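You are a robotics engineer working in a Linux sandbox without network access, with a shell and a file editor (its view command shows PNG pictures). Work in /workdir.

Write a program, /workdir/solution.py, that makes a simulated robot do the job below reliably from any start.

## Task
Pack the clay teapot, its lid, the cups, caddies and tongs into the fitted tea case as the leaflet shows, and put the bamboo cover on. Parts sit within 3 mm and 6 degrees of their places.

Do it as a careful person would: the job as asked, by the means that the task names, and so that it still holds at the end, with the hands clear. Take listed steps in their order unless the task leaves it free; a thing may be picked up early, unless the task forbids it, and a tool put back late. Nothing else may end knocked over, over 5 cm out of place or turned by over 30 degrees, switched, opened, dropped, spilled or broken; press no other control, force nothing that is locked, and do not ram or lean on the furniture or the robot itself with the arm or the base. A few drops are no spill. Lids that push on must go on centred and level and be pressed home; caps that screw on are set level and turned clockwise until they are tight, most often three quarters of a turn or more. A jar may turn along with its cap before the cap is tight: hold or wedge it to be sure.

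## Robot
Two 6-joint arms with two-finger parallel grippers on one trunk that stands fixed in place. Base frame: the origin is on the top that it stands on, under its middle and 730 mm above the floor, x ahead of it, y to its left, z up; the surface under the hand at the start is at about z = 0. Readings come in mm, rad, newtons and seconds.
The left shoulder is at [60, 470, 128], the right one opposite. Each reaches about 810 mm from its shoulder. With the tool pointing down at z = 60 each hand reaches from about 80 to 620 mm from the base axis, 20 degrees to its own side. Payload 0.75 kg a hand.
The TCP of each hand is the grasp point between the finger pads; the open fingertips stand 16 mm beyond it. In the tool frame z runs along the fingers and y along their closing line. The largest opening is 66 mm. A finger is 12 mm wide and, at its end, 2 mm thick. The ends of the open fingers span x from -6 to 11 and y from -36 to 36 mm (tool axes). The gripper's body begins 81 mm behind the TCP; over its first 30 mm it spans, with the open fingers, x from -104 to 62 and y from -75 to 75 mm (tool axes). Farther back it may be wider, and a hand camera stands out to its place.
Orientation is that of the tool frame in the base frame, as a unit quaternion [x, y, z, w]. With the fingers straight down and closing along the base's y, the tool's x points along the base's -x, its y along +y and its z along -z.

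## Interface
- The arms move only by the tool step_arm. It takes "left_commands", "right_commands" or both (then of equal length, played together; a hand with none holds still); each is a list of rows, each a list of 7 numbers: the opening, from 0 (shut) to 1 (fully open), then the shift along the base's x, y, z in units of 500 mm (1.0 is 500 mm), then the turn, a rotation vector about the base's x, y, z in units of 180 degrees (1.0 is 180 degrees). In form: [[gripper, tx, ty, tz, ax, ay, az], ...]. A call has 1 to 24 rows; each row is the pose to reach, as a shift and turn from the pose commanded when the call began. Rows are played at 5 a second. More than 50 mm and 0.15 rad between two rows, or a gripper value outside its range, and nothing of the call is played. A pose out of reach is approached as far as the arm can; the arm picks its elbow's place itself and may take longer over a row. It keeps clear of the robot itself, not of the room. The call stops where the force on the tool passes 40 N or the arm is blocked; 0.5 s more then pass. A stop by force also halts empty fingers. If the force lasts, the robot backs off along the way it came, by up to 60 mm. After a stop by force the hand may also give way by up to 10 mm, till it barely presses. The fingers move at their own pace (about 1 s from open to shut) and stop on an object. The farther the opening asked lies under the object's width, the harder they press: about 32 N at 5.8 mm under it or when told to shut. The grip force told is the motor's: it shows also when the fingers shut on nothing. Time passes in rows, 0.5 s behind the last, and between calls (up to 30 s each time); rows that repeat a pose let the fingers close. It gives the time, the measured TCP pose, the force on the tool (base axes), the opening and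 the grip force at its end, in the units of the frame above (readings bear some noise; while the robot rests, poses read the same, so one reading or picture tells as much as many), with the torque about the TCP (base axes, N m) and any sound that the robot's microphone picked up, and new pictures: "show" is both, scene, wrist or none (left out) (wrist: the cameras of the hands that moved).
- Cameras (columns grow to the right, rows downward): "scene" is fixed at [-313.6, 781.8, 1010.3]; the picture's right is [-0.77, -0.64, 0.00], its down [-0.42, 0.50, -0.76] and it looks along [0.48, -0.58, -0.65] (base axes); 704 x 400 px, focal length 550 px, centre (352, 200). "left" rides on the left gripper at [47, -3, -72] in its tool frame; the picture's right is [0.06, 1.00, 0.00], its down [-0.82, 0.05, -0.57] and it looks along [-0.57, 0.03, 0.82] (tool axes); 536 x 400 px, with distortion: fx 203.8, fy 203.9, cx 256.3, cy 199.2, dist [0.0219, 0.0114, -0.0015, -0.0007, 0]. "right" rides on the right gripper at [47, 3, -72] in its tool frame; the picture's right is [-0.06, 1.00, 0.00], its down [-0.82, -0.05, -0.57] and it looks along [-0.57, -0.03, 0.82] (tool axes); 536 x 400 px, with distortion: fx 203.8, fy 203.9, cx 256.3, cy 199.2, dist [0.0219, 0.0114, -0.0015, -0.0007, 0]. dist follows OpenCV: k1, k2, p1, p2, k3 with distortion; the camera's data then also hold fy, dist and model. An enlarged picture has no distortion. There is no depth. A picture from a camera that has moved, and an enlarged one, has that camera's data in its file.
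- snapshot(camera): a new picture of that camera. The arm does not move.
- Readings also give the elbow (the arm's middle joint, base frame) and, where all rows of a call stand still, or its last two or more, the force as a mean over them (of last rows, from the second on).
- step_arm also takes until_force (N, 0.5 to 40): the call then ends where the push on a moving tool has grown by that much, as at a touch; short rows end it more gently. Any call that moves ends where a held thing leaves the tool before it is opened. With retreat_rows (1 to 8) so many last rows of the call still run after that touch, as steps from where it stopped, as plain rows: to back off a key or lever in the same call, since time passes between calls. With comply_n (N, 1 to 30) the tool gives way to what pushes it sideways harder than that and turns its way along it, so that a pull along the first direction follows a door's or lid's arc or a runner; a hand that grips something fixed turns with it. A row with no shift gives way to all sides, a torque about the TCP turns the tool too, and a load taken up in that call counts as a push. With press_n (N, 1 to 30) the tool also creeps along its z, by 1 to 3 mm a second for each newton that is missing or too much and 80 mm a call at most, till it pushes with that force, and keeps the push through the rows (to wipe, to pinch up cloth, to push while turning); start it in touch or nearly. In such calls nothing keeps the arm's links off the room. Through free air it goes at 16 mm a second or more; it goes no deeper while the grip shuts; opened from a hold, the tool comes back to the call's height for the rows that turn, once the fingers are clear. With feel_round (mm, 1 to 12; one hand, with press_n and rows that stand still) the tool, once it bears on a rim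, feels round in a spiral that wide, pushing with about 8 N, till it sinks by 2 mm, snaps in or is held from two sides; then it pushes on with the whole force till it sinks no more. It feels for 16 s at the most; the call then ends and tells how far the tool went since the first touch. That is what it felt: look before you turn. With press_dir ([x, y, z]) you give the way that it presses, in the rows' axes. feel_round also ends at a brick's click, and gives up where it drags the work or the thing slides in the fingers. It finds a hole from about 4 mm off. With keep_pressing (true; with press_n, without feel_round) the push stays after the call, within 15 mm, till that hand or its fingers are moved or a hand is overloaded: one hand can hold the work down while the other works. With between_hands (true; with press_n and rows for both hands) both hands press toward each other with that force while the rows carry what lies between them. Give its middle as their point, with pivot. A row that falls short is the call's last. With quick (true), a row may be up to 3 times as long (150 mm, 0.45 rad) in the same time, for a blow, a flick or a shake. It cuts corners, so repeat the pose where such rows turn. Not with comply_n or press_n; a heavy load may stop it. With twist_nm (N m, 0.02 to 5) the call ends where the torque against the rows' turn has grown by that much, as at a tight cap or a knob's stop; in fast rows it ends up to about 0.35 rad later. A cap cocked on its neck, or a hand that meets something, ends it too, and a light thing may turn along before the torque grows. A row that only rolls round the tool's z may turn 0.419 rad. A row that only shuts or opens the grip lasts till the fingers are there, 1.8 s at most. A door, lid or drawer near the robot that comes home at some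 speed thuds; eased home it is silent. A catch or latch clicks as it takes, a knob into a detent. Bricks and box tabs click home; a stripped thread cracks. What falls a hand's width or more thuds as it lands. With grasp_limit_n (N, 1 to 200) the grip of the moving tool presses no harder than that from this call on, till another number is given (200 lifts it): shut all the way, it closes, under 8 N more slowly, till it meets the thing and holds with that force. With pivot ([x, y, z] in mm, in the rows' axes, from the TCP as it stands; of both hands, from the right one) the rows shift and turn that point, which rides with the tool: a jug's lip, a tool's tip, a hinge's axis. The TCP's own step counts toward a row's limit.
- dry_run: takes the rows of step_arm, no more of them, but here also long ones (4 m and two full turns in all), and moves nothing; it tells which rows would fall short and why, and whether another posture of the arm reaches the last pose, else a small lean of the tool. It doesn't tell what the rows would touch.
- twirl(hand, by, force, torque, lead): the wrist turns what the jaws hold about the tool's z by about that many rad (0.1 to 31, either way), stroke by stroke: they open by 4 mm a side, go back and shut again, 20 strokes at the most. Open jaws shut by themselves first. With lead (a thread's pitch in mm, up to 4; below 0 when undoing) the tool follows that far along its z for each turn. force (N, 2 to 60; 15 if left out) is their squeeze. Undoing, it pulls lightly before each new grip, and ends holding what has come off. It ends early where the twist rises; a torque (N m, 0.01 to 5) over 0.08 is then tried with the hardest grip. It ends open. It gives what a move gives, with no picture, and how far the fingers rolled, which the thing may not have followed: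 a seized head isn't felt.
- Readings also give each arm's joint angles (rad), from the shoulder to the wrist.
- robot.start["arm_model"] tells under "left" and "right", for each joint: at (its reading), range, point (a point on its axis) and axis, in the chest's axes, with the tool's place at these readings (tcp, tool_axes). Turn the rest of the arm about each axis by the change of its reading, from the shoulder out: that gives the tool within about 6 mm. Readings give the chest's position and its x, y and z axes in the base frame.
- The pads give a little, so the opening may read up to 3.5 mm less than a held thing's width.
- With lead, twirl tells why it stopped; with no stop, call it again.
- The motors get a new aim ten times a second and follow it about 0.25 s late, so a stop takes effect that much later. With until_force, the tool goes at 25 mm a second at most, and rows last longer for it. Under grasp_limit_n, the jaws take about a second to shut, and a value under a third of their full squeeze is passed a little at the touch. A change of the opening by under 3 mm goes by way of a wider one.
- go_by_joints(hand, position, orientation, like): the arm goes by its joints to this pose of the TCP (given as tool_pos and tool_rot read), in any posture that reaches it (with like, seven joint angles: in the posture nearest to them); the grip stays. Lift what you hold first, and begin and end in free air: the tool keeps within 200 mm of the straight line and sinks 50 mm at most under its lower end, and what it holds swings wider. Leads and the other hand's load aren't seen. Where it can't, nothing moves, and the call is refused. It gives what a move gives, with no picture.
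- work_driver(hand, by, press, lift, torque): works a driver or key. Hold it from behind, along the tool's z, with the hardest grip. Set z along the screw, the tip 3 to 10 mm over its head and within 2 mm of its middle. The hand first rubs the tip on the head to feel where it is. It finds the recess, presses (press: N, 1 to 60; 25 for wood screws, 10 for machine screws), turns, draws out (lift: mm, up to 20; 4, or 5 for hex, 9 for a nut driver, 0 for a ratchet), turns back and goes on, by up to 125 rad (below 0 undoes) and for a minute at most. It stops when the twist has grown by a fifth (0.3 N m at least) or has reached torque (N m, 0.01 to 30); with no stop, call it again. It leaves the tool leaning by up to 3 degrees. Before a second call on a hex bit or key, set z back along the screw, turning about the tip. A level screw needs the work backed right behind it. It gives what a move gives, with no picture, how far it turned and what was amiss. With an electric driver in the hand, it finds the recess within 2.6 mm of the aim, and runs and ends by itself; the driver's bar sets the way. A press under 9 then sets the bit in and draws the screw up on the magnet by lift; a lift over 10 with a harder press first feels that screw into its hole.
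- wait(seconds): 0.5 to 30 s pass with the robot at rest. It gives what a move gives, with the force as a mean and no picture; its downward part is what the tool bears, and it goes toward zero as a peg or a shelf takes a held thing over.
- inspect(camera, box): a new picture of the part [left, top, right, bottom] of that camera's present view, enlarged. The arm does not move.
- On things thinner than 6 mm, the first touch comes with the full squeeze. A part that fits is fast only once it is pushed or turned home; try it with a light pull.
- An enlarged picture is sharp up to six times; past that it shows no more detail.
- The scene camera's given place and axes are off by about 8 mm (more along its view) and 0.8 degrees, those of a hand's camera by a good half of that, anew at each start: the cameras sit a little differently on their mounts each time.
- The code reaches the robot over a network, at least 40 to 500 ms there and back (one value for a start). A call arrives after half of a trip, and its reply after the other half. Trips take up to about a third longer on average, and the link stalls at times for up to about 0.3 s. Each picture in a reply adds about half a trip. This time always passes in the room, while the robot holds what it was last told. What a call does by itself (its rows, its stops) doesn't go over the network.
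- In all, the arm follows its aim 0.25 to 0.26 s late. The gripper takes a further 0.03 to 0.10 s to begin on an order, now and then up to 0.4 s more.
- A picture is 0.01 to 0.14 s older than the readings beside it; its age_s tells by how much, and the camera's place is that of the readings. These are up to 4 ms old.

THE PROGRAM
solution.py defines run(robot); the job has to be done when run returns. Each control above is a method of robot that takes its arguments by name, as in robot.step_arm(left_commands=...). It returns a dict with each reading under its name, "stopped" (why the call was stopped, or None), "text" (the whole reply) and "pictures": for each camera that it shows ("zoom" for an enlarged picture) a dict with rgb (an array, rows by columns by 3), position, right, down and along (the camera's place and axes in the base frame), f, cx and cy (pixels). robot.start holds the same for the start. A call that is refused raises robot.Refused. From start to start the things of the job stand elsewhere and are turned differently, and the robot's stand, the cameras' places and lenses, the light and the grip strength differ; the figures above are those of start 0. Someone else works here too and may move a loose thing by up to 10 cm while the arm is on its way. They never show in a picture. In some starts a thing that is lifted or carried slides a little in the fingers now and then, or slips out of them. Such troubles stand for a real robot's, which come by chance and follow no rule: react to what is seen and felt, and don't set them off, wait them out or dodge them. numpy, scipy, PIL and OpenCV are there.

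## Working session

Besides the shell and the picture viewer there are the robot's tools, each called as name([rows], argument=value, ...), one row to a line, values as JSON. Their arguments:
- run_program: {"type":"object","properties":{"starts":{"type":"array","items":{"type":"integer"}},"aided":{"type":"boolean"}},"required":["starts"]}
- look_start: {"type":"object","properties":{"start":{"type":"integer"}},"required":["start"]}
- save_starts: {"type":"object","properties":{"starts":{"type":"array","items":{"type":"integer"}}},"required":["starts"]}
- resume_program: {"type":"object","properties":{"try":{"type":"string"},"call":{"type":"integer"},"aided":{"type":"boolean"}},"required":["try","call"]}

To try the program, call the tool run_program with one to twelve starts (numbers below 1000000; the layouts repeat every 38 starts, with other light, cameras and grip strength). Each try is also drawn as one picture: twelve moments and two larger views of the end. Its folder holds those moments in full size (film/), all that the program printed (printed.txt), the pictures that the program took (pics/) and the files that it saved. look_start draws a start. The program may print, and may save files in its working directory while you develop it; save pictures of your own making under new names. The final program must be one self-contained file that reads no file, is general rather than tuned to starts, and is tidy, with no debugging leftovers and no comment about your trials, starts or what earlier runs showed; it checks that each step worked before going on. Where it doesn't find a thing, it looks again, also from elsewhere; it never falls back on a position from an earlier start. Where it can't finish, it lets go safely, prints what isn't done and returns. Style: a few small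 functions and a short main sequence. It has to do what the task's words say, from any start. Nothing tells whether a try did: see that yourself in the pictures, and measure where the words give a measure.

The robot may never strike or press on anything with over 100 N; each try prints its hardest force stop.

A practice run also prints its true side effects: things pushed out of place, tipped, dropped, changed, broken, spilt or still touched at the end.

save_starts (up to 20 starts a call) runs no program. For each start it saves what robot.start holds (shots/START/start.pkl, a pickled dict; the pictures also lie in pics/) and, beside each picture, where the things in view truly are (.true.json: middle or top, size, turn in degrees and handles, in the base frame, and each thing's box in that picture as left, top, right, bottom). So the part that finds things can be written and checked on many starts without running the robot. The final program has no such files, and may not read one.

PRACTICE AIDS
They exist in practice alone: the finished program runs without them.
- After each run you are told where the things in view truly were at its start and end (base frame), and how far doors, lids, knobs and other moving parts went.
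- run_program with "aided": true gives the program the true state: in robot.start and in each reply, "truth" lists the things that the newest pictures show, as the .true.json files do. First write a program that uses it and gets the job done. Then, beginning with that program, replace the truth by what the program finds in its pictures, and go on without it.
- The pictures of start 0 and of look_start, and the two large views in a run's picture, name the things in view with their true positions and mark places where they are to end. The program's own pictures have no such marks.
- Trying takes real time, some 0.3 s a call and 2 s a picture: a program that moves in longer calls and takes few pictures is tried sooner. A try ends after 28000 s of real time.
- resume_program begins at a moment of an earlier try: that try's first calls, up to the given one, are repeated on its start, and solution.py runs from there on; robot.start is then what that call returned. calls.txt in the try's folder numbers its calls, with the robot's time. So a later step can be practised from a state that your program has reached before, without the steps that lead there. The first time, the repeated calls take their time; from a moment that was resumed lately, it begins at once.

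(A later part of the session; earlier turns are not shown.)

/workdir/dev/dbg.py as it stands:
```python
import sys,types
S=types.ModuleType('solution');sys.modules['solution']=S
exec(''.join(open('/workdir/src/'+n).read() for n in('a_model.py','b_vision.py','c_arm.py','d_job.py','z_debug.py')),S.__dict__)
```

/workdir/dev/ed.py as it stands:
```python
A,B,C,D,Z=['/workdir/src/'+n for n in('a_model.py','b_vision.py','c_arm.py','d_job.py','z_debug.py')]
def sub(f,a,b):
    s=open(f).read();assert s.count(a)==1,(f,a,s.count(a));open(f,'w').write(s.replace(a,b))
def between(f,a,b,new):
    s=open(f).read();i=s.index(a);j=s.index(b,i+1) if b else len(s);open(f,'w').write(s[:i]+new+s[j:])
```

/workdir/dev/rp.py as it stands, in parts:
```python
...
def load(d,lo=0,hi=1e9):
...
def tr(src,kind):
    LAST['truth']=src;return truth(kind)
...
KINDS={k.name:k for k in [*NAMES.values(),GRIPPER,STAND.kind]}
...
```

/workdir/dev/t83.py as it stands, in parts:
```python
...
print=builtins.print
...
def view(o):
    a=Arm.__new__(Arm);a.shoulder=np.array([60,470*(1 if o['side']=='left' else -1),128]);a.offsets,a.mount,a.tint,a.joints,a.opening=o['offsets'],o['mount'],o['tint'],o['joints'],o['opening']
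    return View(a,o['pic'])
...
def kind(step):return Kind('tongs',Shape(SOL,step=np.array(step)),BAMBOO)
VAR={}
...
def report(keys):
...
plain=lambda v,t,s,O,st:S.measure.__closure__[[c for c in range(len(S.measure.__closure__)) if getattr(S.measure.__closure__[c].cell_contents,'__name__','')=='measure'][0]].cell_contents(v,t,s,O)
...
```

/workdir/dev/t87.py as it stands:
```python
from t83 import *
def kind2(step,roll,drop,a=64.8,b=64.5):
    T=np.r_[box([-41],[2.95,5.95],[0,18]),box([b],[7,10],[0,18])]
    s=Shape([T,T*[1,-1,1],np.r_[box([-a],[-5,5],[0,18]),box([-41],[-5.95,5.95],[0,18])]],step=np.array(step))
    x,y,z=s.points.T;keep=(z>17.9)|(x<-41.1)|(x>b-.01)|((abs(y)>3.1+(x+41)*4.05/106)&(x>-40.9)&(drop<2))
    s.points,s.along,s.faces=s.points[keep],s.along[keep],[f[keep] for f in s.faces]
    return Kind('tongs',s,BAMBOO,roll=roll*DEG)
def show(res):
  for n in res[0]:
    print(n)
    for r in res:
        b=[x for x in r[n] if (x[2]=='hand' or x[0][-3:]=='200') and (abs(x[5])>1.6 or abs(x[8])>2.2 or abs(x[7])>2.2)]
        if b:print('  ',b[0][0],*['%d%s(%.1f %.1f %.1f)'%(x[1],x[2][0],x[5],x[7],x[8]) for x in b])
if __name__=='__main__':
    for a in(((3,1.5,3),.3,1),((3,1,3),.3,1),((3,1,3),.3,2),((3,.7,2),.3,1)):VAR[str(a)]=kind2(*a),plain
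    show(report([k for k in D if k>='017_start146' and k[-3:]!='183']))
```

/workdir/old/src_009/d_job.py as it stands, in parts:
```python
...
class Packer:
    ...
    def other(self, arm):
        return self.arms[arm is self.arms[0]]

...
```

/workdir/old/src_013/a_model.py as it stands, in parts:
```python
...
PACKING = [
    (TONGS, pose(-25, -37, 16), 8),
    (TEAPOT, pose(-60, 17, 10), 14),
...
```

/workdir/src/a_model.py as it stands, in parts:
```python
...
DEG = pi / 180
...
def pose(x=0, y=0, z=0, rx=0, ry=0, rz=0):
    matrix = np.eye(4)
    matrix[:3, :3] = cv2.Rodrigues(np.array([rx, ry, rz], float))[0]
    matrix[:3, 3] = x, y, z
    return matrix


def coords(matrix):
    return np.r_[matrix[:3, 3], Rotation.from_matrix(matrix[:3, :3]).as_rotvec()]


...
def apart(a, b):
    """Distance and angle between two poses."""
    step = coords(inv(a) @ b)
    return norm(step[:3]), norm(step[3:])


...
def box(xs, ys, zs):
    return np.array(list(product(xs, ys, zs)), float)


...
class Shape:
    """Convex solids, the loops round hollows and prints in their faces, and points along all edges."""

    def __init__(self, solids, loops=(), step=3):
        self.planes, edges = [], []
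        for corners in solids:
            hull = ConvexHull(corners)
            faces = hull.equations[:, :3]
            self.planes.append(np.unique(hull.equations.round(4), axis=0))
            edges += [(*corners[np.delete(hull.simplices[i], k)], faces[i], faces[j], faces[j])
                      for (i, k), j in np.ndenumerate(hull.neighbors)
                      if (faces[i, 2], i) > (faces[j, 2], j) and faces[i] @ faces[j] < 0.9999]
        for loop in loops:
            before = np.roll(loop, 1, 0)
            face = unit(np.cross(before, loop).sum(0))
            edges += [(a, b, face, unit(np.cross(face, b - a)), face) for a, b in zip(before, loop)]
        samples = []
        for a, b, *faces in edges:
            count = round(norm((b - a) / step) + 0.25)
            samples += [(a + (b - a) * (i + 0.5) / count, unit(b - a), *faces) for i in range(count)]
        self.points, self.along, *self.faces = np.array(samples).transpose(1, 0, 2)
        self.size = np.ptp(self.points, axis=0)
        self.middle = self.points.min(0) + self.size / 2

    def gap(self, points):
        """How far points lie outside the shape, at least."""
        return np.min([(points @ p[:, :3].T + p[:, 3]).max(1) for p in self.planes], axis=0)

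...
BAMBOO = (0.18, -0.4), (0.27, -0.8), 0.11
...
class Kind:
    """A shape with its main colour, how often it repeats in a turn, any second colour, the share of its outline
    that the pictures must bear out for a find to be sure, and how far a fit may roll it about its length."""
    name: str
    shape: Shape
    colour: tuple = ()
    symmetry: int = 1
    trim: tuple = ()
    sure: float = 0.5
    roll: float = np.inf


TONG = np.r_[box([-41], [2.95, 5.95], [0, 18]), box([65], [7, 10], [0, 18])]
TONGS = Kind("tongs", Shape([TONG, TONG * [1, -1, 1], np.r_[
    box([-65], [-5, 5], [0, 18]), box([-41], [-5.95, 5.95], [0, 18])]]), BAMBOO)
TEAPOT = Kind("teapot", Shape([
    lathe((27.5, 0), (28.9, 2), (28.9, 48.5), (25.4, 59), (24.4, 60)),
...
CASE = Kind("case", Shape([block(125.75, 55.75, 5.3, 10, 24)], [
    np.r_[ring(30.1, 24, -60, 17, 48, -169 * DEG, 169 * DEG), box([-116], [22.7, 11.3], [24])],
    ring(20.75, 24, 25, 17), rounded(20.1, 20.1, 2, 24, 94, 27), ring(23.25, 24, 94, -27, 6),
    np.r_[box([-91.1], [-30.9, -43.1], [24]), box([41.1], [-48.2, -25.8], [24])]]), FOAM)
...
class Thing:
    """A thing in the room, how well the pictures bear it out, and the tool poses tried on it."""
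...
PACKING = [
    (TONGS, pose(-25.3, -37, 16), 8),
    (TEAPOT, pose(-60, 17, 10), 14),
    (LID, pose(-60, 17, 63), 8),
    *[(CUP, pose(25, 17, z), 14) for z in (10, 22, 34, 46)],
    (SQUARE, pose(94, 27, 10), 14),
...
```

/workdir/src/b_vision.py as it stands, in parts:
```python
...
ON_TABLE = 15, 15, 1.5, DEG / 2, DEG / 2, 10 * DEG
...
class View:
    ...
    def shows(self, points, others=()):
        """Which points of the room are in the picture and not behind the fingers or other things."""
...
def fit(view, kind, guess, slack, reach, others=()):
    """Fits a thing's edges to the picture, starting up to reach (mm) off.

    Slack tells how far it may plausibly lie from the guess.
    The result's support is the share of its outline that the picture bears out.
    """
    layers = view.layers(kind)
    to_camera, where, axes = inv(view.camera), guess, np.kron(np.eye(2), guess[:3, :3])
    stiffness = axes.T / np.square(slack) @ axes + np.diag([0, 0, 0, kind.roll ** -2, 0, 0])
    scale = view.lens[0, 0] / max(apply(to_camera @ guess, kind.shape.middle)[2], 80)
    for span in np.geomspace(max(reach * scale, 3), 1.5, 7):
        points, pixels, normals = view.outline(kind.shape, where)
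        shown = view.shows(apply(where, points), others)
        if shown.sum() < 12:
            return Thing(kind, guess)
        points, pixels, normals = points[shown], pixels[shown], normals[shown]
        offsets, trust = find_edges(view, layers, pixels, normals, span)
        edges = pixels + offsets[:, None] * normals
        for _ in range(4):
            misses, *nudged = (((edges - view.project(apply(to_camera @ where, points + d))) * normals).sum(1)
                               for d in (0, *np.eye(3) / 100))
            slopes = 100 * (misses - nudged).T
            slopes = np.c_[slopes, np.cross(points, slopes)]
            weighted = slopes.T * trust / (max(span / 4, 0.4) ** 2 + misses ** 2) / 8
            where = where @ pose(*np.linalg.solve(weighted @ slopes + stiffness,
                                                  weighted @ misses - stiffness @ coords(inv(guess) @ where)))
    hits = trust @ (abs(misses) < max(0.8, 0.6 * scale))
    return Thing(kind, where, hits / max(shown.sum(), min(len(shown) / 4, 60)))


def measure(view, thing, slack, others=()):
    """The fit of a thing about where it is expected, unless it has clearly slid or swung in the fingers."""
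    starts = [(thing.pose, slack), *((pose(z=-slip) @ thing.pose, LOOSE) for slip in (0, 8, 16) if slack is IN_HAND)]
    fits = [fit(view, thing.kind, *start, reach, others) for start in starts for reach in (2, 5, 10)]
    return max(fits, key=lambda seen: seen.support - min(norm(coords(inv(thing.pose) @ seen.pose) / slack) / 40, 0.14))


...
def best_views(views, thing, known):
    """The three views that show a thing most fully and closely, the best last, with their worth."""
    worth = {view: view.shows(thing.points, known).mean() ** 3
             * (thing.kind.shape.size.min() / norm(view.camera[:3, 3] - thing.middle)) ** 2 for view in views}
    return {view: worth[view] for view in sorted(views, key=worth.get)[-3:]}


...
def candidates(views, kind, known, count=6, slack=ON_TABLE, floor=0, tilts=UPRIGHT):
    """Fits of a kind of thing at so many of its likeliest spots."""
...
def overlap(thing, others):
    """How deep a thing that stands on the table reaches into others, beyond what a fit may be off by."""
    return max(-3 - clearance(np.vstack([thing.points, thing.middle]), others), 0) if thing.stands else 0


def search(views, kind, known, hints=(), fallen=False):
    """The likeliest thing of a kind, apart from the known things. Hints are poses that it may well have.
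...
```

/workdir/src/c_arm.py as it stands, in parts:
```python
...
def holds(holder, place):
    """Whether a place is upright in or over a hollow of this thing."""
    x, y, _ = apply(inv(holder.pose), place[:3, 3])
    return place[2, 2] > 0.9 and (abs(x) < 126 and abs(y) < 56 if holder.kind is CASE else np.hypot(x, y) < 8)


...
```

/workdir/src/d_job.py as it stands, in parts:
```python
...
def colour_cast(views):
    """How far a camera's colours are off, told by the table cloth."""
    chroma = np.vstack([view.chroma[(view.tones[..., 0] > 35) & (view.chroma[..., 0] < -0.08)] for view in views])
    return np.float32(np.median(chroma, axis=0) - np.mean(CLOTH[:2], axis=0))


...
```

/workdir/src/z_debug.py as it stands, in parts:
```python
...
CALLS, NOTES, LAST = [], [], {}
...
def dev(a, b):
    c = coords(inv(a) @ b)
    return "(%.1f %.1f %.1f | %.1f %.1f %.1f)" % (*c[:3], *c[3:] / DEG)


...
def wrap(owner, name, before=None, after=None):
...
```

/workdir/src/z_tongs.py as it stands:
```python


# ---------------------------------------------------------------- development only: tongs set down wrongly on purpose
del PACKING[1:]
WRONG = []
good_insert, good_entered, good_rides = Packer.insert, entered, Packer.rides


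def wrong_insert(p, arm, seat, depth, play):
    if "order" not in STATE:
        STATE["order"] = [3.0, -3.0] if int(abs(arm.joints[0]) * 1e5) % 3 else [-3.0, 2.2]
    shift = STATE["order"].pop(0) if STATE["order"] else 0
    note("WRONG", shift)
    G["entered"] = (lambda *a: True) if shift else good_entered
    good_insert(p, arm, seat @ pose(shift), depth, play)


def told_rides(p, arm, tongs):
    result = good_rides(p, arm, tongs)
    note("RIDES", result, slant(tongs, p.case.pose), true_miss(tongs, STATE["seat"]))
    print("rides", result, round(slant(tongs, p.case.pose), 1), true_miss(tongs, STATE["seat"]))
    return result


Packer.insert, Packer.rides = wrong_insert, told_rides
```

```bash
cd /workdir/dev; cat > e89.py <<'EOF'
from ed import *
sub(A,'''    """A shape with its main colour, how often it repeats in a turn, any second colour, the share of its outline
    that the pictures must bear out for a find to be sure, and how far a fit may roll it about its length."""
''','''    """A shape with its main colour, how often it repeats in a turn, any second colour,
    and the share of its outline that the pictures must bear out for a find to be sure.
    Of a slim one, the outline tells little about a roll or a shift along its length."""
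''')
sub(A,'''    roll: float = np.inf
''','''    slim: bool = False
''')
sub(B,"np.diag([0, 0, 0, kind.roll ** -2, 0, 0])","np.diag([0, 0, 0, kind.slim / (0.3 * DEG) ** 2, 0, 0])")
sub(A,'''    """Convex solids, the loops round hollows and prints in their faces, and points along all edges."""

    def __init__(self, solids, loops=(), step=3):
''','''    """Convex solids, the loops round hollows and prints in their faces, and points along all edges out of the shade."""

    def __init__(self, solids, loops=(), step=3, shade=None):
''')
sub(A,'''        self.points, self.along, *self.faces = np.array(samples).transpose(1, 0, 2)
''','''        lit = [edge for edge in samples if shade is None or shade.gap(edge[0][None]) > 0.1]
        self.points, self.along, *self.faces = np.array(lit).transpose(1, 0, 2)
''')
between(A,"TONG = np.r_","TEAPOT = Kind",'''HINGE = np.r_[box([-64.8], [-5, 5], [0, 18]), box([-41], [-5.95, 5.95], [0, 18])]
LEG = np.r_[box([-41], [2.95, 5.95], [0, 18]), box([64.5], [7, 10], [0, 18])]
BETWEEN_LEGS = Shape([np.r_[box([-41], [-2.95, 2.95], [0, 17]), box([64], [-7, 7], [0, 17])]])
TONGS = Kind("tongs", Shape([LEG, LEG * [1, -1, 1], HINGE], step=(3, 1.5, 3), shade=BETWEEN_LEGS), BAMBOO, slim=True)
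''')
sub(A,"(TONGS, pose(-25.3, -37, 16), 8)","(TONGS, pose(-25, -37, 16), 8)")
sub(B,'''    fits = [fit(view, thing.kind, *start, reach, others) for start in starts''','''    starts += [(thing.pose @ pose(x), slack) for x in (-6, 6) if thing.kind.slim]
    fits = [fit(view, thing.kind, *start, reach, others) for start in starts''')
sub(B,'''    worth = {view: view.shows(thing.points, known).mean() ** 3
''','''    hiding = [other for other in known if not (other.kind is CASE and holds(other, thing.pose))]
    worth = {view: view.shows(thing.points, hiding).mean() ** 3
''')
EOF
python e89.py; cat > t89.py <<'EOF'
from t87 import *
VAR['loose']=TONGS,plain
VAR['table']=TONGS,lambda v,t,s,O,st:plain(v,t,ON_TABLE if st=='take' else s,O,st)
res=report([k for k in D if k>='020_start185' or k[-3:] in('178','181','141','155')]);show(res)
for n in res[0]:
    print(n)
    for r in res:
        print('  ',r[n][0][0],*['%d(%.2f %.1f %.1f)'%(x[1],x[4],x[7],x[8]) for x in r[n][3:] if x[2]=='take'])
EOF
time OMP_NUM_THREADS=1 OPENBLAS_NUM_THREADS=1 python t89.py
```

```text
Traceback (most recent call last):
  File "/workdir/dev/t89.py", line 1, in <module>
    from t87 import *
  File "/workdir/dev/t87.py", line 1, in <module>
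    from t83 import *
  File "/workdir/dev/t83.py", line 10, in <module>
    SOL=[TONG,TONG*[1,-1,1],np.r_[box([-65],[-5,5],[0,18]),box([-41],[-5.95,5.95],[0,18])]]
         ^^^^
NameError: name 'TONG' is not defined. Did you mean: 'TONGS'?

real	0m1.604s
user	0m0.554s
sys	0m0.947s
```

```bash
cd /workdir/dev; md5sum ../solution.py; sed -i 's/^SOL=.*/SOL=[LEG,LEG*[1,-1,1],HINGE]/' t83.py; time OMP_NUM_THREADS=1 OPENBLAS_NUM_THREADS=1 python t89.py
```

```text
3e63a9ea07a1eb922e8980d3fe9429c8  ../solution.py
multiprocessing.pool.RemoteTraceback: 
"""
Traceback (most recent call last):
  File "/workdir/dev/t83.py", line 24, in chain
    if K.roll<1 and n_in<2 and st!='side' and g[2,2]>.9:g=g@pose(z=18)@pose(rx=h[1,2]/h[1,1] if st=='hand' else -g[2,1]/g[2,2])@pose(z=-18)
       ^^^^^^
AttributeError: 'Kind' object has no attribute 'roll'
"""

The above exception was the direct cause of the following exception:

Traceback (most recent call last):
  File "/workdir/dev/t89.py", line 4, in <module>
    res=report([k for k in D if k>='020_start185' or k[-3:] in('178','181','141','155')]);show(res)
  File "/workdir/dev/t83.py", line 32, in report
    res=mp.Pool(2).map(chain,keys,1)
AttributeError: 'Kind' object has no attribute 'roll'

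real	0m1.870s
user	0m0.720s
sys	0m1.184s
```

```bash
cd /workdir/dev; sed -i 's/K.roll<1/K.slim/' t83.py; time OMP_NUM_THREADS=1 OPENBLAS_NUM_THREADS=1 python t89.py
cat > t90.py <<'EOF'
"the survey's search for the tongs, with the runner-up; and the search for tongs in their slot"
import dbg,builtins,multiprocessing as mp
from rp import *
print=builtins.print;cv2.setNumThreads(0)
def prep(d):
    p,V,C=load(d);F=pickle.load(open(d+'/fits.pkl','rb'));n=F[0]['i'];W=[v for v in V if v.i<n][:26]
    for a in p.arms:a.tint=colour_cast([v for v in W[:12] if v.arm is a])
    for f in F:
        a={x.side:x for x in p.arms}[C[f['i']-1][1]['camera']];a.offsets,a.mount,a.ok=f['offsets'],f['mount'],1
    O=[Thing(KINDS[k],q) for k,q in F[0]['others'] if k in KINDS]
    return p,V,W,O
def go(d):
    p,V,W,O=prep(d);t=search(W,TONGS,O);true=[x for v in W for x in tr(v.truth,TONGS)][0]
    ph=max((c.support-.05*overlap(c,O) for c in candidates(W,TONGS,O) if norm(c.middle-true.middle)>15 or apart(c.pose,true.pose)[1]>.3),default=0)
    return '%s %.2f %s phantom %.2f'%(d[-3:],t.support,dev(true.pose,t.pose),ph)
def slot(a):
    d,lo,hi=a;p,V,W,O=prep('/workdir/runs/'+d);W=[v for v in V if lo<=v.i<=hi];c=[o for o in O if o.kind is CASE][0]
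    t=search(W,TONGS,O,[c.pose@PACKING[0][1]],True);return d,len(W),round(t.support,2),t.middle,coords(t.pose)[3:]/DEG,[(x.centre,x.support) for x in tr(W[-1].truth,TONGS)]
with mp.Pool(2) as P:
    print(*P.map(go,sorted(glob.glob('/workdir/runs/01[89]_*')),1),sep='\n')
    print(*P.map(slot,[('052_start200',137,145),('052_start205',158,168)],1),sep='\n')
EOF
time OMP_NUM_THREADS=1 OPENBLAS_NUM_THREADS=1 python t90.py
```

```text
== loose
 take tipsnear 0 n  43 sup 0.86 min 0.63 | x  1.19±1.53 y  0.22±0.75 z -0.10±2.33 tilt -0.57±3.67 17_141 52_195 52_197 52_203 52_205
 take tipsnear 1 n  35 sup 0.91 min 0.68 | x -0.46±3.29 y -0.05±0.84 z -0.71±2.17 tilt -0.66±2.19 18_155 20_178 52_200
 hand tipsnear 0 n  60 sup 0.85 min 0.71 | x -0.03±0.56 y  0.07±0.29 z  0.09±0.98 tilt -0.29±1.05 52_205
 hand tipsnear 1 n  41 sup 0.85 min 0.64 | x -0.21±1.24 y  0.05±0.43 z -0.66±1.38 tilt  0.37±1.33 20_178 52_200
check tipsnear 0 n   9 sup 0.84 min 0.32 | x  0.89±0.58 y -0.11±1.15 z -3.54±2.01 tilt -4.93±7.17 52_195 52_197 52_203 52_205 52_208
check tipsnear 1 n   6 sup 0.92 min 0.86 | x -0.32±1.22 y -0.11±0.45 z -0.87±1.13 tilt -0.55±1.43 52_205
 side tipsnear 1 n  13 sup 0.72 min 0.71 | x  0.17±0.41 y  0.01±0.44 z -0.14±0.16 tilt -0.27±0.29
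== table
 take tipsnear 0 n  44 sup 0.84 min 0.64 | x  1.48±1.85 y  0.31±0.83 z -0.69±2.03 tilt -1.70±5.21 17_141 20_181 20_185 52_195 52_197 52_200 52_203 52_205
 take tipsnear 1 n  35 sup 0.90 min 0.55 | x  0.03±2.58 y  0.01±0.83 z -0.49±1.35 tilt -0.83±2.65 18_155 20_178 52_195 52_200
 hand tipsnear 0 n  60 sup 0.85 min 0.73 | x  0.01±0.56 y  0.11±0.30 z -0.24±1.20 tilt  0.01±1.44 20_185 52_195 52_205
 hand tipsnear 1 n  41 sup 0.85 min 0.63 | x -0.23±1.34 y  0.05±0.43 z -0.65±1.34 tilt  0.34±1.26 20_178 52_200
check tipsnear 0 n   9 sup 0.84 min 0.32 | x  0.89±0.58 y -0.11±1.15 z -3.54±2.01 tilt -4.93±7.17 52_195 52_197 52_203 52_205 52_208
check tipsnear 1 n   6 sup 0.92 min 0.86 | x -0.32±1.22 y -0.11±0.45 z -0.87±1.13 tilt -0.55±1.43 52_205
 side tipsnear 1 n  13 sup 0.72 min 0.71 | x  0.17±0.41 y  0.01±0.44 z -0.14±0.16 tilt -0.27±0.29
loose
   020_start178 132h(-5.1 -6.2 4.0) 134h(-4.5 -6.4 4.8)
   020_start181 128h(-0.4 1.3 -2.4)
   052_start195 114h(0.4 -1.2 -2.3)
   052_start197 102h(-0.1 -2.2 -0.1) 150h(0.5 -1.9 -2.4)
   052_start200 91t(-3.8 -1.4 0.2) 95t(-2.9 0.3 0.1) 101h(-3.2 -1.7 -0.2) 117c(-0.0 -1.6 -2.9) 127t(0.2 2.4 0.3) 129t(0.9 3.0 0.7)
   052_start205 140h(-1.1 2.5 -0.4) 331h(-1.1 -0.3 -3.3)
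   052_start208 182h(0.5 -1.4 2.6) 184h(0.5 -0.1 2.4) 186h(0.3 -0.2 2.7) 192h(0.7 -0.8 2.4)
table
   020_start178 132h(-6.1 -5.9 3.0) 134h(-4.5 -6.4 4.7)
   020_start181 128h(-0.3 1.0 -2.3)
   020_start185 133h(-0.2 -0.3 3.3)
   052_start195 114h(0.4 -1.2 -2.3) 144h(-0.0 -3.1 4.2) 146h(0.5 -3.0 3.6) 148h(0.6 -2.9 3.3) 150h(0.4 -2.0 2.7)
   052_start197 102h(-0.1 -2.2 -0.1) 150h(0.5 -1.9 -2.7)
   052_start200 91t(-3.8 -1.4 0.2) 95t(-2.9 0.3 0.1) 101h(-3.2 -1.7 -0.2) 117c(-0.0 -1.6 -2.9) 129t(2.5 2.2 -0.3)
   052_start205 140h(-1.1 2.3 -0.5) 331h(-1.1 -0.3 -3.3)
   052_start208 182h(0.5 -1.4 2.6) 184h(0.5 -0.1 2.4) 186h(0.3 -0.2 2.7) 192h(0.7 -0.8 2.4)
loose
   017_start141
   018_start155 118(0.97 -1.6 0.5) 120(0.94 -1.7 0.5)
   020_start178 122(0.78 -6.1 -7.9) 124(0.68 -9.4 -8.0) 126(0.72 -3.8 -7.2)
   020_start181 118(0.92 1.5 0.3) 120(0.79 1.3 0.2) 122(0.77 1.1 0.2)
   020_start185 119(0.92 0.8 -0.5) 121(0.92 0.7 -0.7) 123(0.83 0.3 -0.4)
   020_start187
   052_start195 134(0.92 -3.2 2.0) 136(0.82 -6.5 3.0) 138(0.76 0.3 0.6) 170(0.87 1.1 -0.6) 172(0.87 0.7 -0.7) 174(0.90 0.9 -0.4)
   052_start197 128(0.92 1.3 -0.4) 130(0.93 1.2 -0.5) 132(0.91 0.8 -0.4) 166(0.92 1.6 -0.6) 168(0.92 2.0 -0.7) 170(0.93 1.9 -0.6)
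   052_start200 127(0.89 2.4 0.3) 129(0.91 3.0 0.7) 131(0.87 1.3 -0.4)
   052_start203 128(0.89 -0.6 -0.5) 130(0.63 -0.9 -1.2) 132(0.76 -0.5 -0.1) 164(0.96 -1.3 0.5) 166(0.95 -1.0 0.2) 168(0.92 -1.6 -0.0)
   052_start205 130(0.81 3.1 -1.9) 132(0.85 2.9 -2.4) 134(0.84 3.1 -0.2) 319(0.83 -9.8 -23.8)
   052_start208 132(0.87 -2.1 -0.4) 134(0.89 -3.4 -0.1) 136(0.77 -2.1 -0.6) 170(0.88 1.1 -0.3) 172(0.89 1.5 -0.3) 174(0.90 1.0 -0.2)
table
   017_start141
   018_start155 118(0.97 -1.6 0.5) 120(0.94 -1.7 0.5)
   020_start178 122(0.75 -2.6 -9.7) 124(0.55 -3.9 -9.6) 126(0.65 -4.0 -9.1)
   020_start181 118(0.90 -1.0 0.3) 120(0.76 -0.7 0.4) 122(0.77 0.4 0.5)
   020_start185 119(0.90 -3.3 -3.6) 121(0.90 -3.2 -3.7) 123(0.83 -3.1 -3.8)
   020_start187
   052_start195 134(0.89 -4.2 -3.4) 136(0.74 -4.1 -3.5) 138(0.73 -2.4 -3.5) 170(0.90 0.4 -0.4) 172(0.86 0.7 -0.4) 174(0.91 0.6 -0.4)
   052_start197 128(0.91 0.6 -0.4) 130(0.93 1.1 -0.4) 132(0.91 0.9 -0.5) 166(0.93 1.2 -0.7) 168(0.93 1.9 -0.7) 170(0.93 1.8 -0.6)
   052_start200 127(0.87 0.8 -0.3) 129(0.89 2.2 -0.3) 131(0.87 1.4 -0.4)
   052_start203 128(0.89 -0.8 -0.6) 130(0.64 -1.0 -0.7) 132(0.75 -0.6 -0.7) 164(0.96 -0.9 -0.3) 166(0.94 -0.7 -0.2) 168(0.93 -1.5 -0.1)
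   052_start205 130(0.79 0.6 -0.4) 132(0.85 1.9 -0.4) 134(0.84 2.7 -0.4) 319(0.73 -6.2 -24.9) 321(0.73 -7.0 -24.9)
   052_start208 132(0.87 -1.0 -0.4) 134(0.87 -2.3 -0.5) 136(0.78 -2.3 -0.5) 170(0.90 0.8 -0.3) 172(0.89 1.4 -0.3) 174(0.90 1.1 -0.2)
152 0.65 (-1.7 -4.9 -0.6 | -0.1 0.0 -0.5) phantom 0.19
153 0.79 (-0.9 5.5 -0.9 | 0.2 0.1 0.9) phantom 0.13
154 0.72 (0.6 -3.8 -0.6 | 0.1 0.0 0.9) phantom 0.20
155 0.75 (2.6 0.4 -0.7 | 0.1 -0.0 0.4) phantom 0.40
156 0.67 (-9.0 7.9 -0.6 | -0.1 -0.1 -1.4) phantom 0.45
157 0.77 (1.7 -3.8 -0.2 | -0.1 -0.0 -0.9) phantom 0.22
158 0.55 (5.5 2.9 -0.5 | -0.1 -0.1 0.3) phantom 0.25
159 0.65 (4.8 0.3 -0.5 | 0.1 -0.0 -0.6) phantom 0.34
160 0.64 (12.2 4.1 -0.9 | 0.1 -0.1 -1.9) phantom 0.51
161 0.81 (-0.1 -3.7 -0.4 | 0.1 0.2 -0.1) phantom 0.25
162 0.75 (-2.2 0.7 -1.2 | 0.1 -0.1 -0.0) phantom 0.22
163 0.83 (0.7 3.3 -0.9 | 0.2 -0.0 0.1) phantom 0.24
164 0.80 (5.4 -0.5 -1.9 | -0.1 0.0 -1.6) phantom 0.24
165 0.56 (5.0 -4.9 0.1 | -0.1 -0.1 -0.7) phantom 0.19
166 0.81 (1.2 -6.1 -0.4 | -0.1 0.0 0.5) phantom 0.51
167 0.76 (1.4 -1.3 -0.2 | -0.1 -0.0 -0.4) phantom 0.32
168 0.70 (-0.5 3.7 -0.3 | 0.1 -0.0 0.5) phantom 0.26
169 0.73 (-0.8 -6.1 -1.1 | -0.1 -0.0 -1.1) phantom 0.41
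170 0.74 (-4.4 -2.0 -0.9 | -0.1 0.0 0.2) phantom 0.43
171 0.67 (-0.1 -4.3 -0.2 | -0.2 -0.1 -0.1) phantom 0.21
172 0.81 (-5.2 -1.7 -1.1 | -0.1 -0.1 -0.2) phantom 0.20
173 0.66 (3.8 -2.6 -0.9 | -0.1 0.0 0.9) phantom 0.49
174 0.69 (1.5 -0.5 -0.4 | -0.0 0.1 0.3) phantom 0.38
175 0.77 (5.5 -1.4 -0.1 | 0.1 0.1 -1.4) phantom 0.20
('052_start200', 3, np.float64(0.33), array([282.41,  24.4 ,  25.  ]), array([ -0. ,  -0. , -92.4]), [(array([294.,  20.,  29.]), 4)])
('052_start205', 3, np.float64(0.44), array([350.08, -79.08,  25.02]), array([-0.01, -0.01, 90.19]), [(array([358., -77.,  31.]), 25)])
real	0m50.018s
user	1m28.354s
sys	0m0.671s

real	3m28.486s
user	6m40.341s
sys	0m3.793s
```

```bash
cd /workdir; cat >> src/z_tongs.py <<'EOF'


def cap(*a, **k):
    assert len(CALLS) < 270


wrap(Arm, "look", cap)
EOF
cat src/a_model.py src/b_vision.py src/c_arm.py src/d_job.py src/z_debug.py src/z_tongs.py > solution.py; python -c "import solution"; awk 'length>120{print FILENAME": "FNR}' src/[abcd]_*.py
```

```text
(no output)
```

run_program(starts=[200,205,203,208,178,181], aided=true)

```text
start 200: the program ran to its end; ended at 343 s after 203 calls; force stops 0; side effects: none; picture: runs/053_start200/film.png
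truly, at the start (base frame, mm): fitted tea case middle [315.0, 0.0, 12.0], turned -90.0 degrees; bamboo tongs middle [462.0, 97.0, 9.0], turned -146.0 degrees; clay teapot middle [97.0, 207.0, 30.0], turned 83.0 degrees; clay lid middle [535.0, 253.0, 13.0], turned 177.0 degrees; celadon cup middle [164.0, -170.0, 19.0], turned 138.0 degrees; celadon cup middle [213.0, -357.0, 19.0], turned -143.0 degrees; celadon cup middle [163.0, 75.0, 19.0], turned 126.0 degrees; celadon cup middle [450.0, -174.0, 19.0], turned -25.0 degrees; square caddy middle [357.0, -189.0, 31.0], turned -28.0 degrees; six-sided caddy middle [384.0, -380.0, 31.0], turned -34.0 degrees; bamboo cover middle [469.0, 395.0, 56.0], turned -14.0 degrees; leaflet middle [630.0, -191.0, 133.0], turned -89.0 degrees
truly, at the end (base frame, mm): fitted tea case middle [315.0, 0.0, 12.0], turned -90.0 degrees; bamboo tongs middle [277.0, 25.0, 25.0], turned -90.0 degrees; clay teapot middle [97.0, 207.0, 30.0], turned 83.0 degrees; clay lid middle [535.0, 253.0, 13.0], turned 177.0 degrees; celadon cup middle [164.0, -170.0, 19.0], turned 138.0 degrees; celadon cup middle [213.0, -357.0, 19.0], turned -143.0 degrees; celadon cup middle [163.0, 75.0, 19.0], turned 126.0 degrees; celadon cup middle [450.0, -174.0, 19.0], turned -25.0 degrees; square caddy middle [357.0, -189.0, 31.0], turned -28.0 degrees; six-sided caddy middle [384.0, -380.0, 31.0], turned -34.0 degrees; bamboo cover middle [469.0, 395.0, 56.0], turned -14.0 degrees
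Setback with the tongs: it does not sit right.
rides True 7.5 TRUE(4.1 1.0 4.0 tilt 4)
Setback with the tongs: it does not sit right.
rides False 0.1 TRUE(0.1 -1.0 0.0 tilt 0)
203 calls 594 s 124 cpu 2 troubles

start 205: the program ran to its end; ended at 281 s after 198 calls; force stops 0; side effects: none; picture: runs/053_start205/film.png
truly, at the start (base frame, mm): fitted tea case middle [322.0, -51.0, 12.0], turned 90.0 degrees; bamboo tongs middle [352.0, 195.0, 9.0], turned -119.0 degrees; clay teapot middle [213.0, 154.0, 30.0], turned 168.0 degrees; clay lid middle [451.0, -11.0, 13.0], turned -5.0 degrees; celadon cup middle [448.0, -197.0, 19.0], turned 86.0 degrees; celadon cup middle [70.0, -86.0, 19.0], turned 3.0 degrees; celadon cup middle [330.0, -274.0, 19.0], turned -171.0 degrees; celadon cup middle [55.0, -190.0, 19.0], turned 54.0 degrees; square caddy middle [212.0, -27.0, 31.0], turned -21.0 degrees; six-sided caddy middle [452.0, -96.0, 31.0], turned -17.0 degrees; bamboo cover middle [543.0, 315.0, 56.0], turned -50.0 degrees; leaflet middle [644.0, -198.0, 133.0], turned -89.0 degrees
truly, at the end (base frame, mm): fitted tea case middle [323.0, -51.0, 12.0], turned 90.0 degrees; bamboo tongs middle [361.0, -75.0, 25.0], turned 90.0 degrees; clay lid middle [451.0, -11.0, 13.0], turned -5.0 degrees; celadon cup middle [448.0, -197.0, 19.0], turned 86.0 degrees; celadon cup middle [70.0, -86.0, 19.0], turned 3.0 degrees; celadon cup middle [330.0, -274.0, 19.0], turned -171.0 degrees; celadon cup middle [55.0, -190.0, 19.0], turned 54.0 degrees; square caddy middle [212.0, -27.0, 31.0], turned -21.0 degrees; six-sided caddy middle [452.0, -96.0, 31.0], turned -17.0 degrees; bamboo cover middle [543.0, 315.0, 56.0], turned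 -50.0 degrees
rides True 8.1 TRUE(3.1 -1.0 4.0 tilt 4)
Setback with the tongs: it does not sit right.
rides True 8.4 TRUE(-1.9 -1.0 4.0 tilt 4)
Setback with the tongs: it does not sit right.
rides False 0.1 TRUE(1.1 -1.0 0.0 tilt 0)
198 calls 511 s 108 cpu 2 troubles

start 203: the program ran to its end; ended at 284 s after 196 calls; force stops 0; side effects: none; picture: runs/053_start203/film.png
truly, at the start (base frame, mm): fitted tea case middle [315.0, 50.0, 12.0], turned -90.0 degrees; bamboo tongs middle [140.0, -9.0, 9.0], turned -125.0 degrees; clay teapot middle [65.0, 287.0, 30.0], turned 170.0 degrees; clay lid middle [259.0, 260.0, 13.0], turned -112.0 degrees; celadon cup middle [173.0, 127.0, 19.0], turned 43.0 degrees; celadon cup middle [298.0, -243.0, 19.0], turned 6.0 degrees; celadon cup middle [184.0, -126.0, 19.0], turned 118.0 degrees; celadon cup middle [440.0, 45.0, 19.0], turned -105.0 degrees; square caddy middle [427.0, -205.0, 31.0], turned 125.0 degrees; six-sided caddy middle [283.0, -318.0, 31.0], turned 14.0 degrees; bamboo cover middle [565.0, 340.0, 56.0], turned -123.0 degrees; leaflet middle [624.0, -48.0, 133.0], turned -92.0 degrees
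truly, at the end (base frame, mm): fitted tea case middle [315.0, 50.0, 12.0], turned -90.0 degrees; bamboo tongs middle [277.0, 75.0, 25.0], turned -90.0 degrees; clay teapot middle [65.0, 287.0, 30.0], turned 170.0 degrees; clay lid middle [259.0, 260.0, 13.0], turned -112.0 degrees; celadon cup middle [173.0, 127.0, 19.0], turned 43.0 degrees; celadon cup middle [298.0, -243.0, 19.0], turned 6.0 degrees; celadon cup middle [184.0, -126.0, 19.0], turned 118.0 degrees; celadon cup middle [440.0, 45.0, 19.0], turned -105.0 degrees; square caddy middle [427.0, -205.0, 31.0], turned 125.0 degrees; six-sided caddy middle [283.0, -318.0, 31.0], turned 14.0 degrees; bamboo cover middle [565.0, 340.0, 56.0], turned -123.0 degrees
rides True 7.4 TRUE(3.1 0.0 4.0 tilt 4)
Setback with the tongs: it does not sit right.
rides True 7.9 TRUE(-2.9 1.0 4.0 tilt 4)
Setback with the tongs: it does not sit right.
rides False 0.3 TRUE(0.1 -1.0 0.0 tilt 0)
196 calls 516 s 107 cpu 2 troubles

start 208: the program ran to its end; ended at 199 s after 125 calls; force stops 0; side effects: none; picture: runs/053_start208/film.png
truly, at the start (base frame, mm): fitted tea case middle [328.0, -35.0, 12.0], turned -86.0 degrees; bamboo tongs middle [476.0, -158.0, 9.0], turned 66.0 degrees; clay teapot middle [175.0, 128.0, 30.0], turned 155.0 degrees; clay lid middle [344.0, 179.0, 13.0], turned -174.0 degrees; celadon cup middle [170.0, -183.0, 19.0], turned 34.0 degrees; celadon cup middle [385.0, -227.0, 19.0], turned 148.0 degrees; celadon cup middle [191.0, -82.0, 19.0], turned -31.0 degrees; celadon cup middle [256.0, -283.0, 19.0], turned 83.0 degrees; square caddy middle [449.0, -349.0, 31.0], turned 134.0 degrees; six-sided caddy middle [199.0, -366.0, 31.0], turned 109.0 degrees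; bamboo cover middle [555.0, 289.0, 56.0], turned -88.0 degrees; leaflet middle [634.0, -149.0, 133.0], turned -92.0 degrees
truly, at the end (base frame, mm): fitted tea case middle [327.0, -36.0, 12.0], turned -86.0 degrees; bamboo tongs middle [288.0, -15.0, 25.0], turned -85.0 degrees; clay teapot middle [175.0, 128.0, 30.0], turned 155.0 degrees; clay lid middle [344.0, 179.0, 13.0], turned -174.0 degrees; celadon cup middle [170.0, -183.0, 19.0], turned 34.0 degrees; celadon cup middle [385.0, -227.0, 19.0], turned 148.0 degrees; celadon cup middle [191.0, -82.0, 19.0], turned -31.0 degrees; celadon cup middle [256.0, -283.0, 19.0], turned 83.0 degrees; square caddy middle [449.0, -349.0, 31.0], turned 134.0 degrees; six-sided caddy middle [199.0, -366.0, 31.0], turned 109.0 degrees; bamboo cover middle [555.0, 289.0, 56.0], turned -88.0 degrees
rides False 0.1 TRUE(1.5 -0.4 0.0 tilt 0)
125 calls 412 s 98 cpu 0 troubles

start 178: the program ran to its end; ended at 322 s after 210 calls; force stops 0; side effects: none; picture: runs/053_start178/film.png
truly, at the start (base frame, mm): fitted tea case middle [275.0, 2.0, 12.0], turned -86.0 degrees; bamboo tongs middle [413.0, 13.0, 9.0], turned -113.0 degrees; clay teapot middle [83.0, 298.0, 30.0], turned 67.0 degrees; clay lid middle [120.0, 18.0, 13.0], turned -121.0 degrees; celadon cup middle [120.0, -224.0, 19.0], turned 101.0 degrees; celadon cup middle [79.0, -321.0, 19.0], turned -35.0 degrees; celadon cup middle [202.0, 213.0, 19.0], turned 92.0 degrees; celadon cup middle [259.0, -199.0, 19.0], turned 19.0 degrees; square caddy middle [339.0, -274.0, 31.0], turned -70.0 degrees; six-sided caddy middle [318.0, -412.0, 31.0], turned -70.0 degrees; bamboo cover middle [490.0, 318.0, 56.0], turned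 -157.0 degrees; leaflet middle [584.0, -67.0, 133.0], turned -91.0 degrees
truly, at the end (base frame, mm): fitted tea case middle [275.0, 2.0, 12.0], turned -86.0 degrees; bamboo tongs middle [237.0, 23.0, 25.0], turned -86.0 degrees; clay teapot middle [83.0, 298.0, 30.0], turned 67.0 degrees; clay lid middle [120.0, 18.0, 13.0], turned -121.0 degrees; celadon cup middle [120.0, -224.0, 19.0], turned 101.0 degrees; celadon cup middle [79.0, -321.0, 19.0], turned -35.0 degrees; celadon cup middle [202.0, 213.0, 19.0], turned 92.0 degrees; celadon cup middle [259.0, -199.0, 19.0], turned 19.0 degrees; square caddy middle [339.0, -274.0, 31.0], turned -70.0 degrees; six-sided caddy middle [318.0, -412.0, 31.0], turned -70.0 degrees; bamboo cover middle [490.0, 318.0, 56.0], turned -157.0 degrees
Setback with the tongs: it does not sit right.
Setback with the tongs: it does not sit right.
rides False 0.1 TRUE(1.6 0.6 0.0 tilt 0)
210 calls 567 s 143 cpu 2 troubles

start 181: the program ran to its end; ended at 405 s after 204 calls; force stops 0; side effects: none; picture: runs/053_start181/film.png
truly, at the start (base frame, mm): fitted tea case middle [320.0, -23.0, 12.0], turned -95.0 degrees; bamboo tongs middle [455.0, 83.0, 9.0], turned -120.0 degrees; clay teapot middle [246.0, 344.0, 30.0], turned 161.0 degrees; clay lid middle [346.0, 197.0, 13.0], turned -59.0 degrees; celadon cup middle [185.0, -246.0, 19.0], turned -65.0 degrees; celadon cup middle [488.0, -97.0, 19.0], turned -93.0 degrees; celadon cup middle [149.0, 63.0, 19.0], turned -103.0 degrees; celadon cup middle [381.0, -317.0, 19.0], turned -145.0 degrees; square caddy middle [487.0, -186.0, 31.0], turned 169.0 degrees; six-sided caddy middle [280.0, -328.0, 31.0], turned -48.0 degrees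; bamboo cover middle [563.0, 336.0, 56.0], turned -79.0 degrees; leaflet middle [641.0, -172.0, 133.0], turned -91.0 degrees
truly, at the end (base frame, mm): fitted tea case middle [320.0, -23.0, 12.0], turned -95.0 degrees; bamboo tongs middle [285.0, 5.0, 25.0], turned -95.0 degrees; clay teapot middle [246.0, 344.0, 30.0], turned 161.0 degrees; clay lid middle [346.0, 197.0, 13.0], turned -59.0 degrees; celadon cup middle [185.0, -246.0, 19.0], turned -65.0 degrees; celadon cup middle [488.0, -97.0, 19.0], turned -93.0 degrees; celadon cup middle [149.0, 63.0, 19.0], turned -103.0 degrees; celadon cup middle [381.0, -317.0, 19.0], turned -145.0 degrees; square caddy middle [487.0, -186.0, 31.0], turned 169.0 degrees; six-sided caddy middle [280.0, -328.0, 31.0], turned -48.0 degrees; bamboo cover middle [563.0, 336.0, 56.0], turned -79.0 degrees
Setback with the tongs: it does not sit right.
rides True 7.9 TRUE(-1.9 1.5 4.0 tilt 4)
Setback with the tongs: it does not sit right.
rides False 0.4 TRUE(0.3 -0.3 0.0 tilt 0)
204 calls 629 s 123 cpu 2 troubles
```

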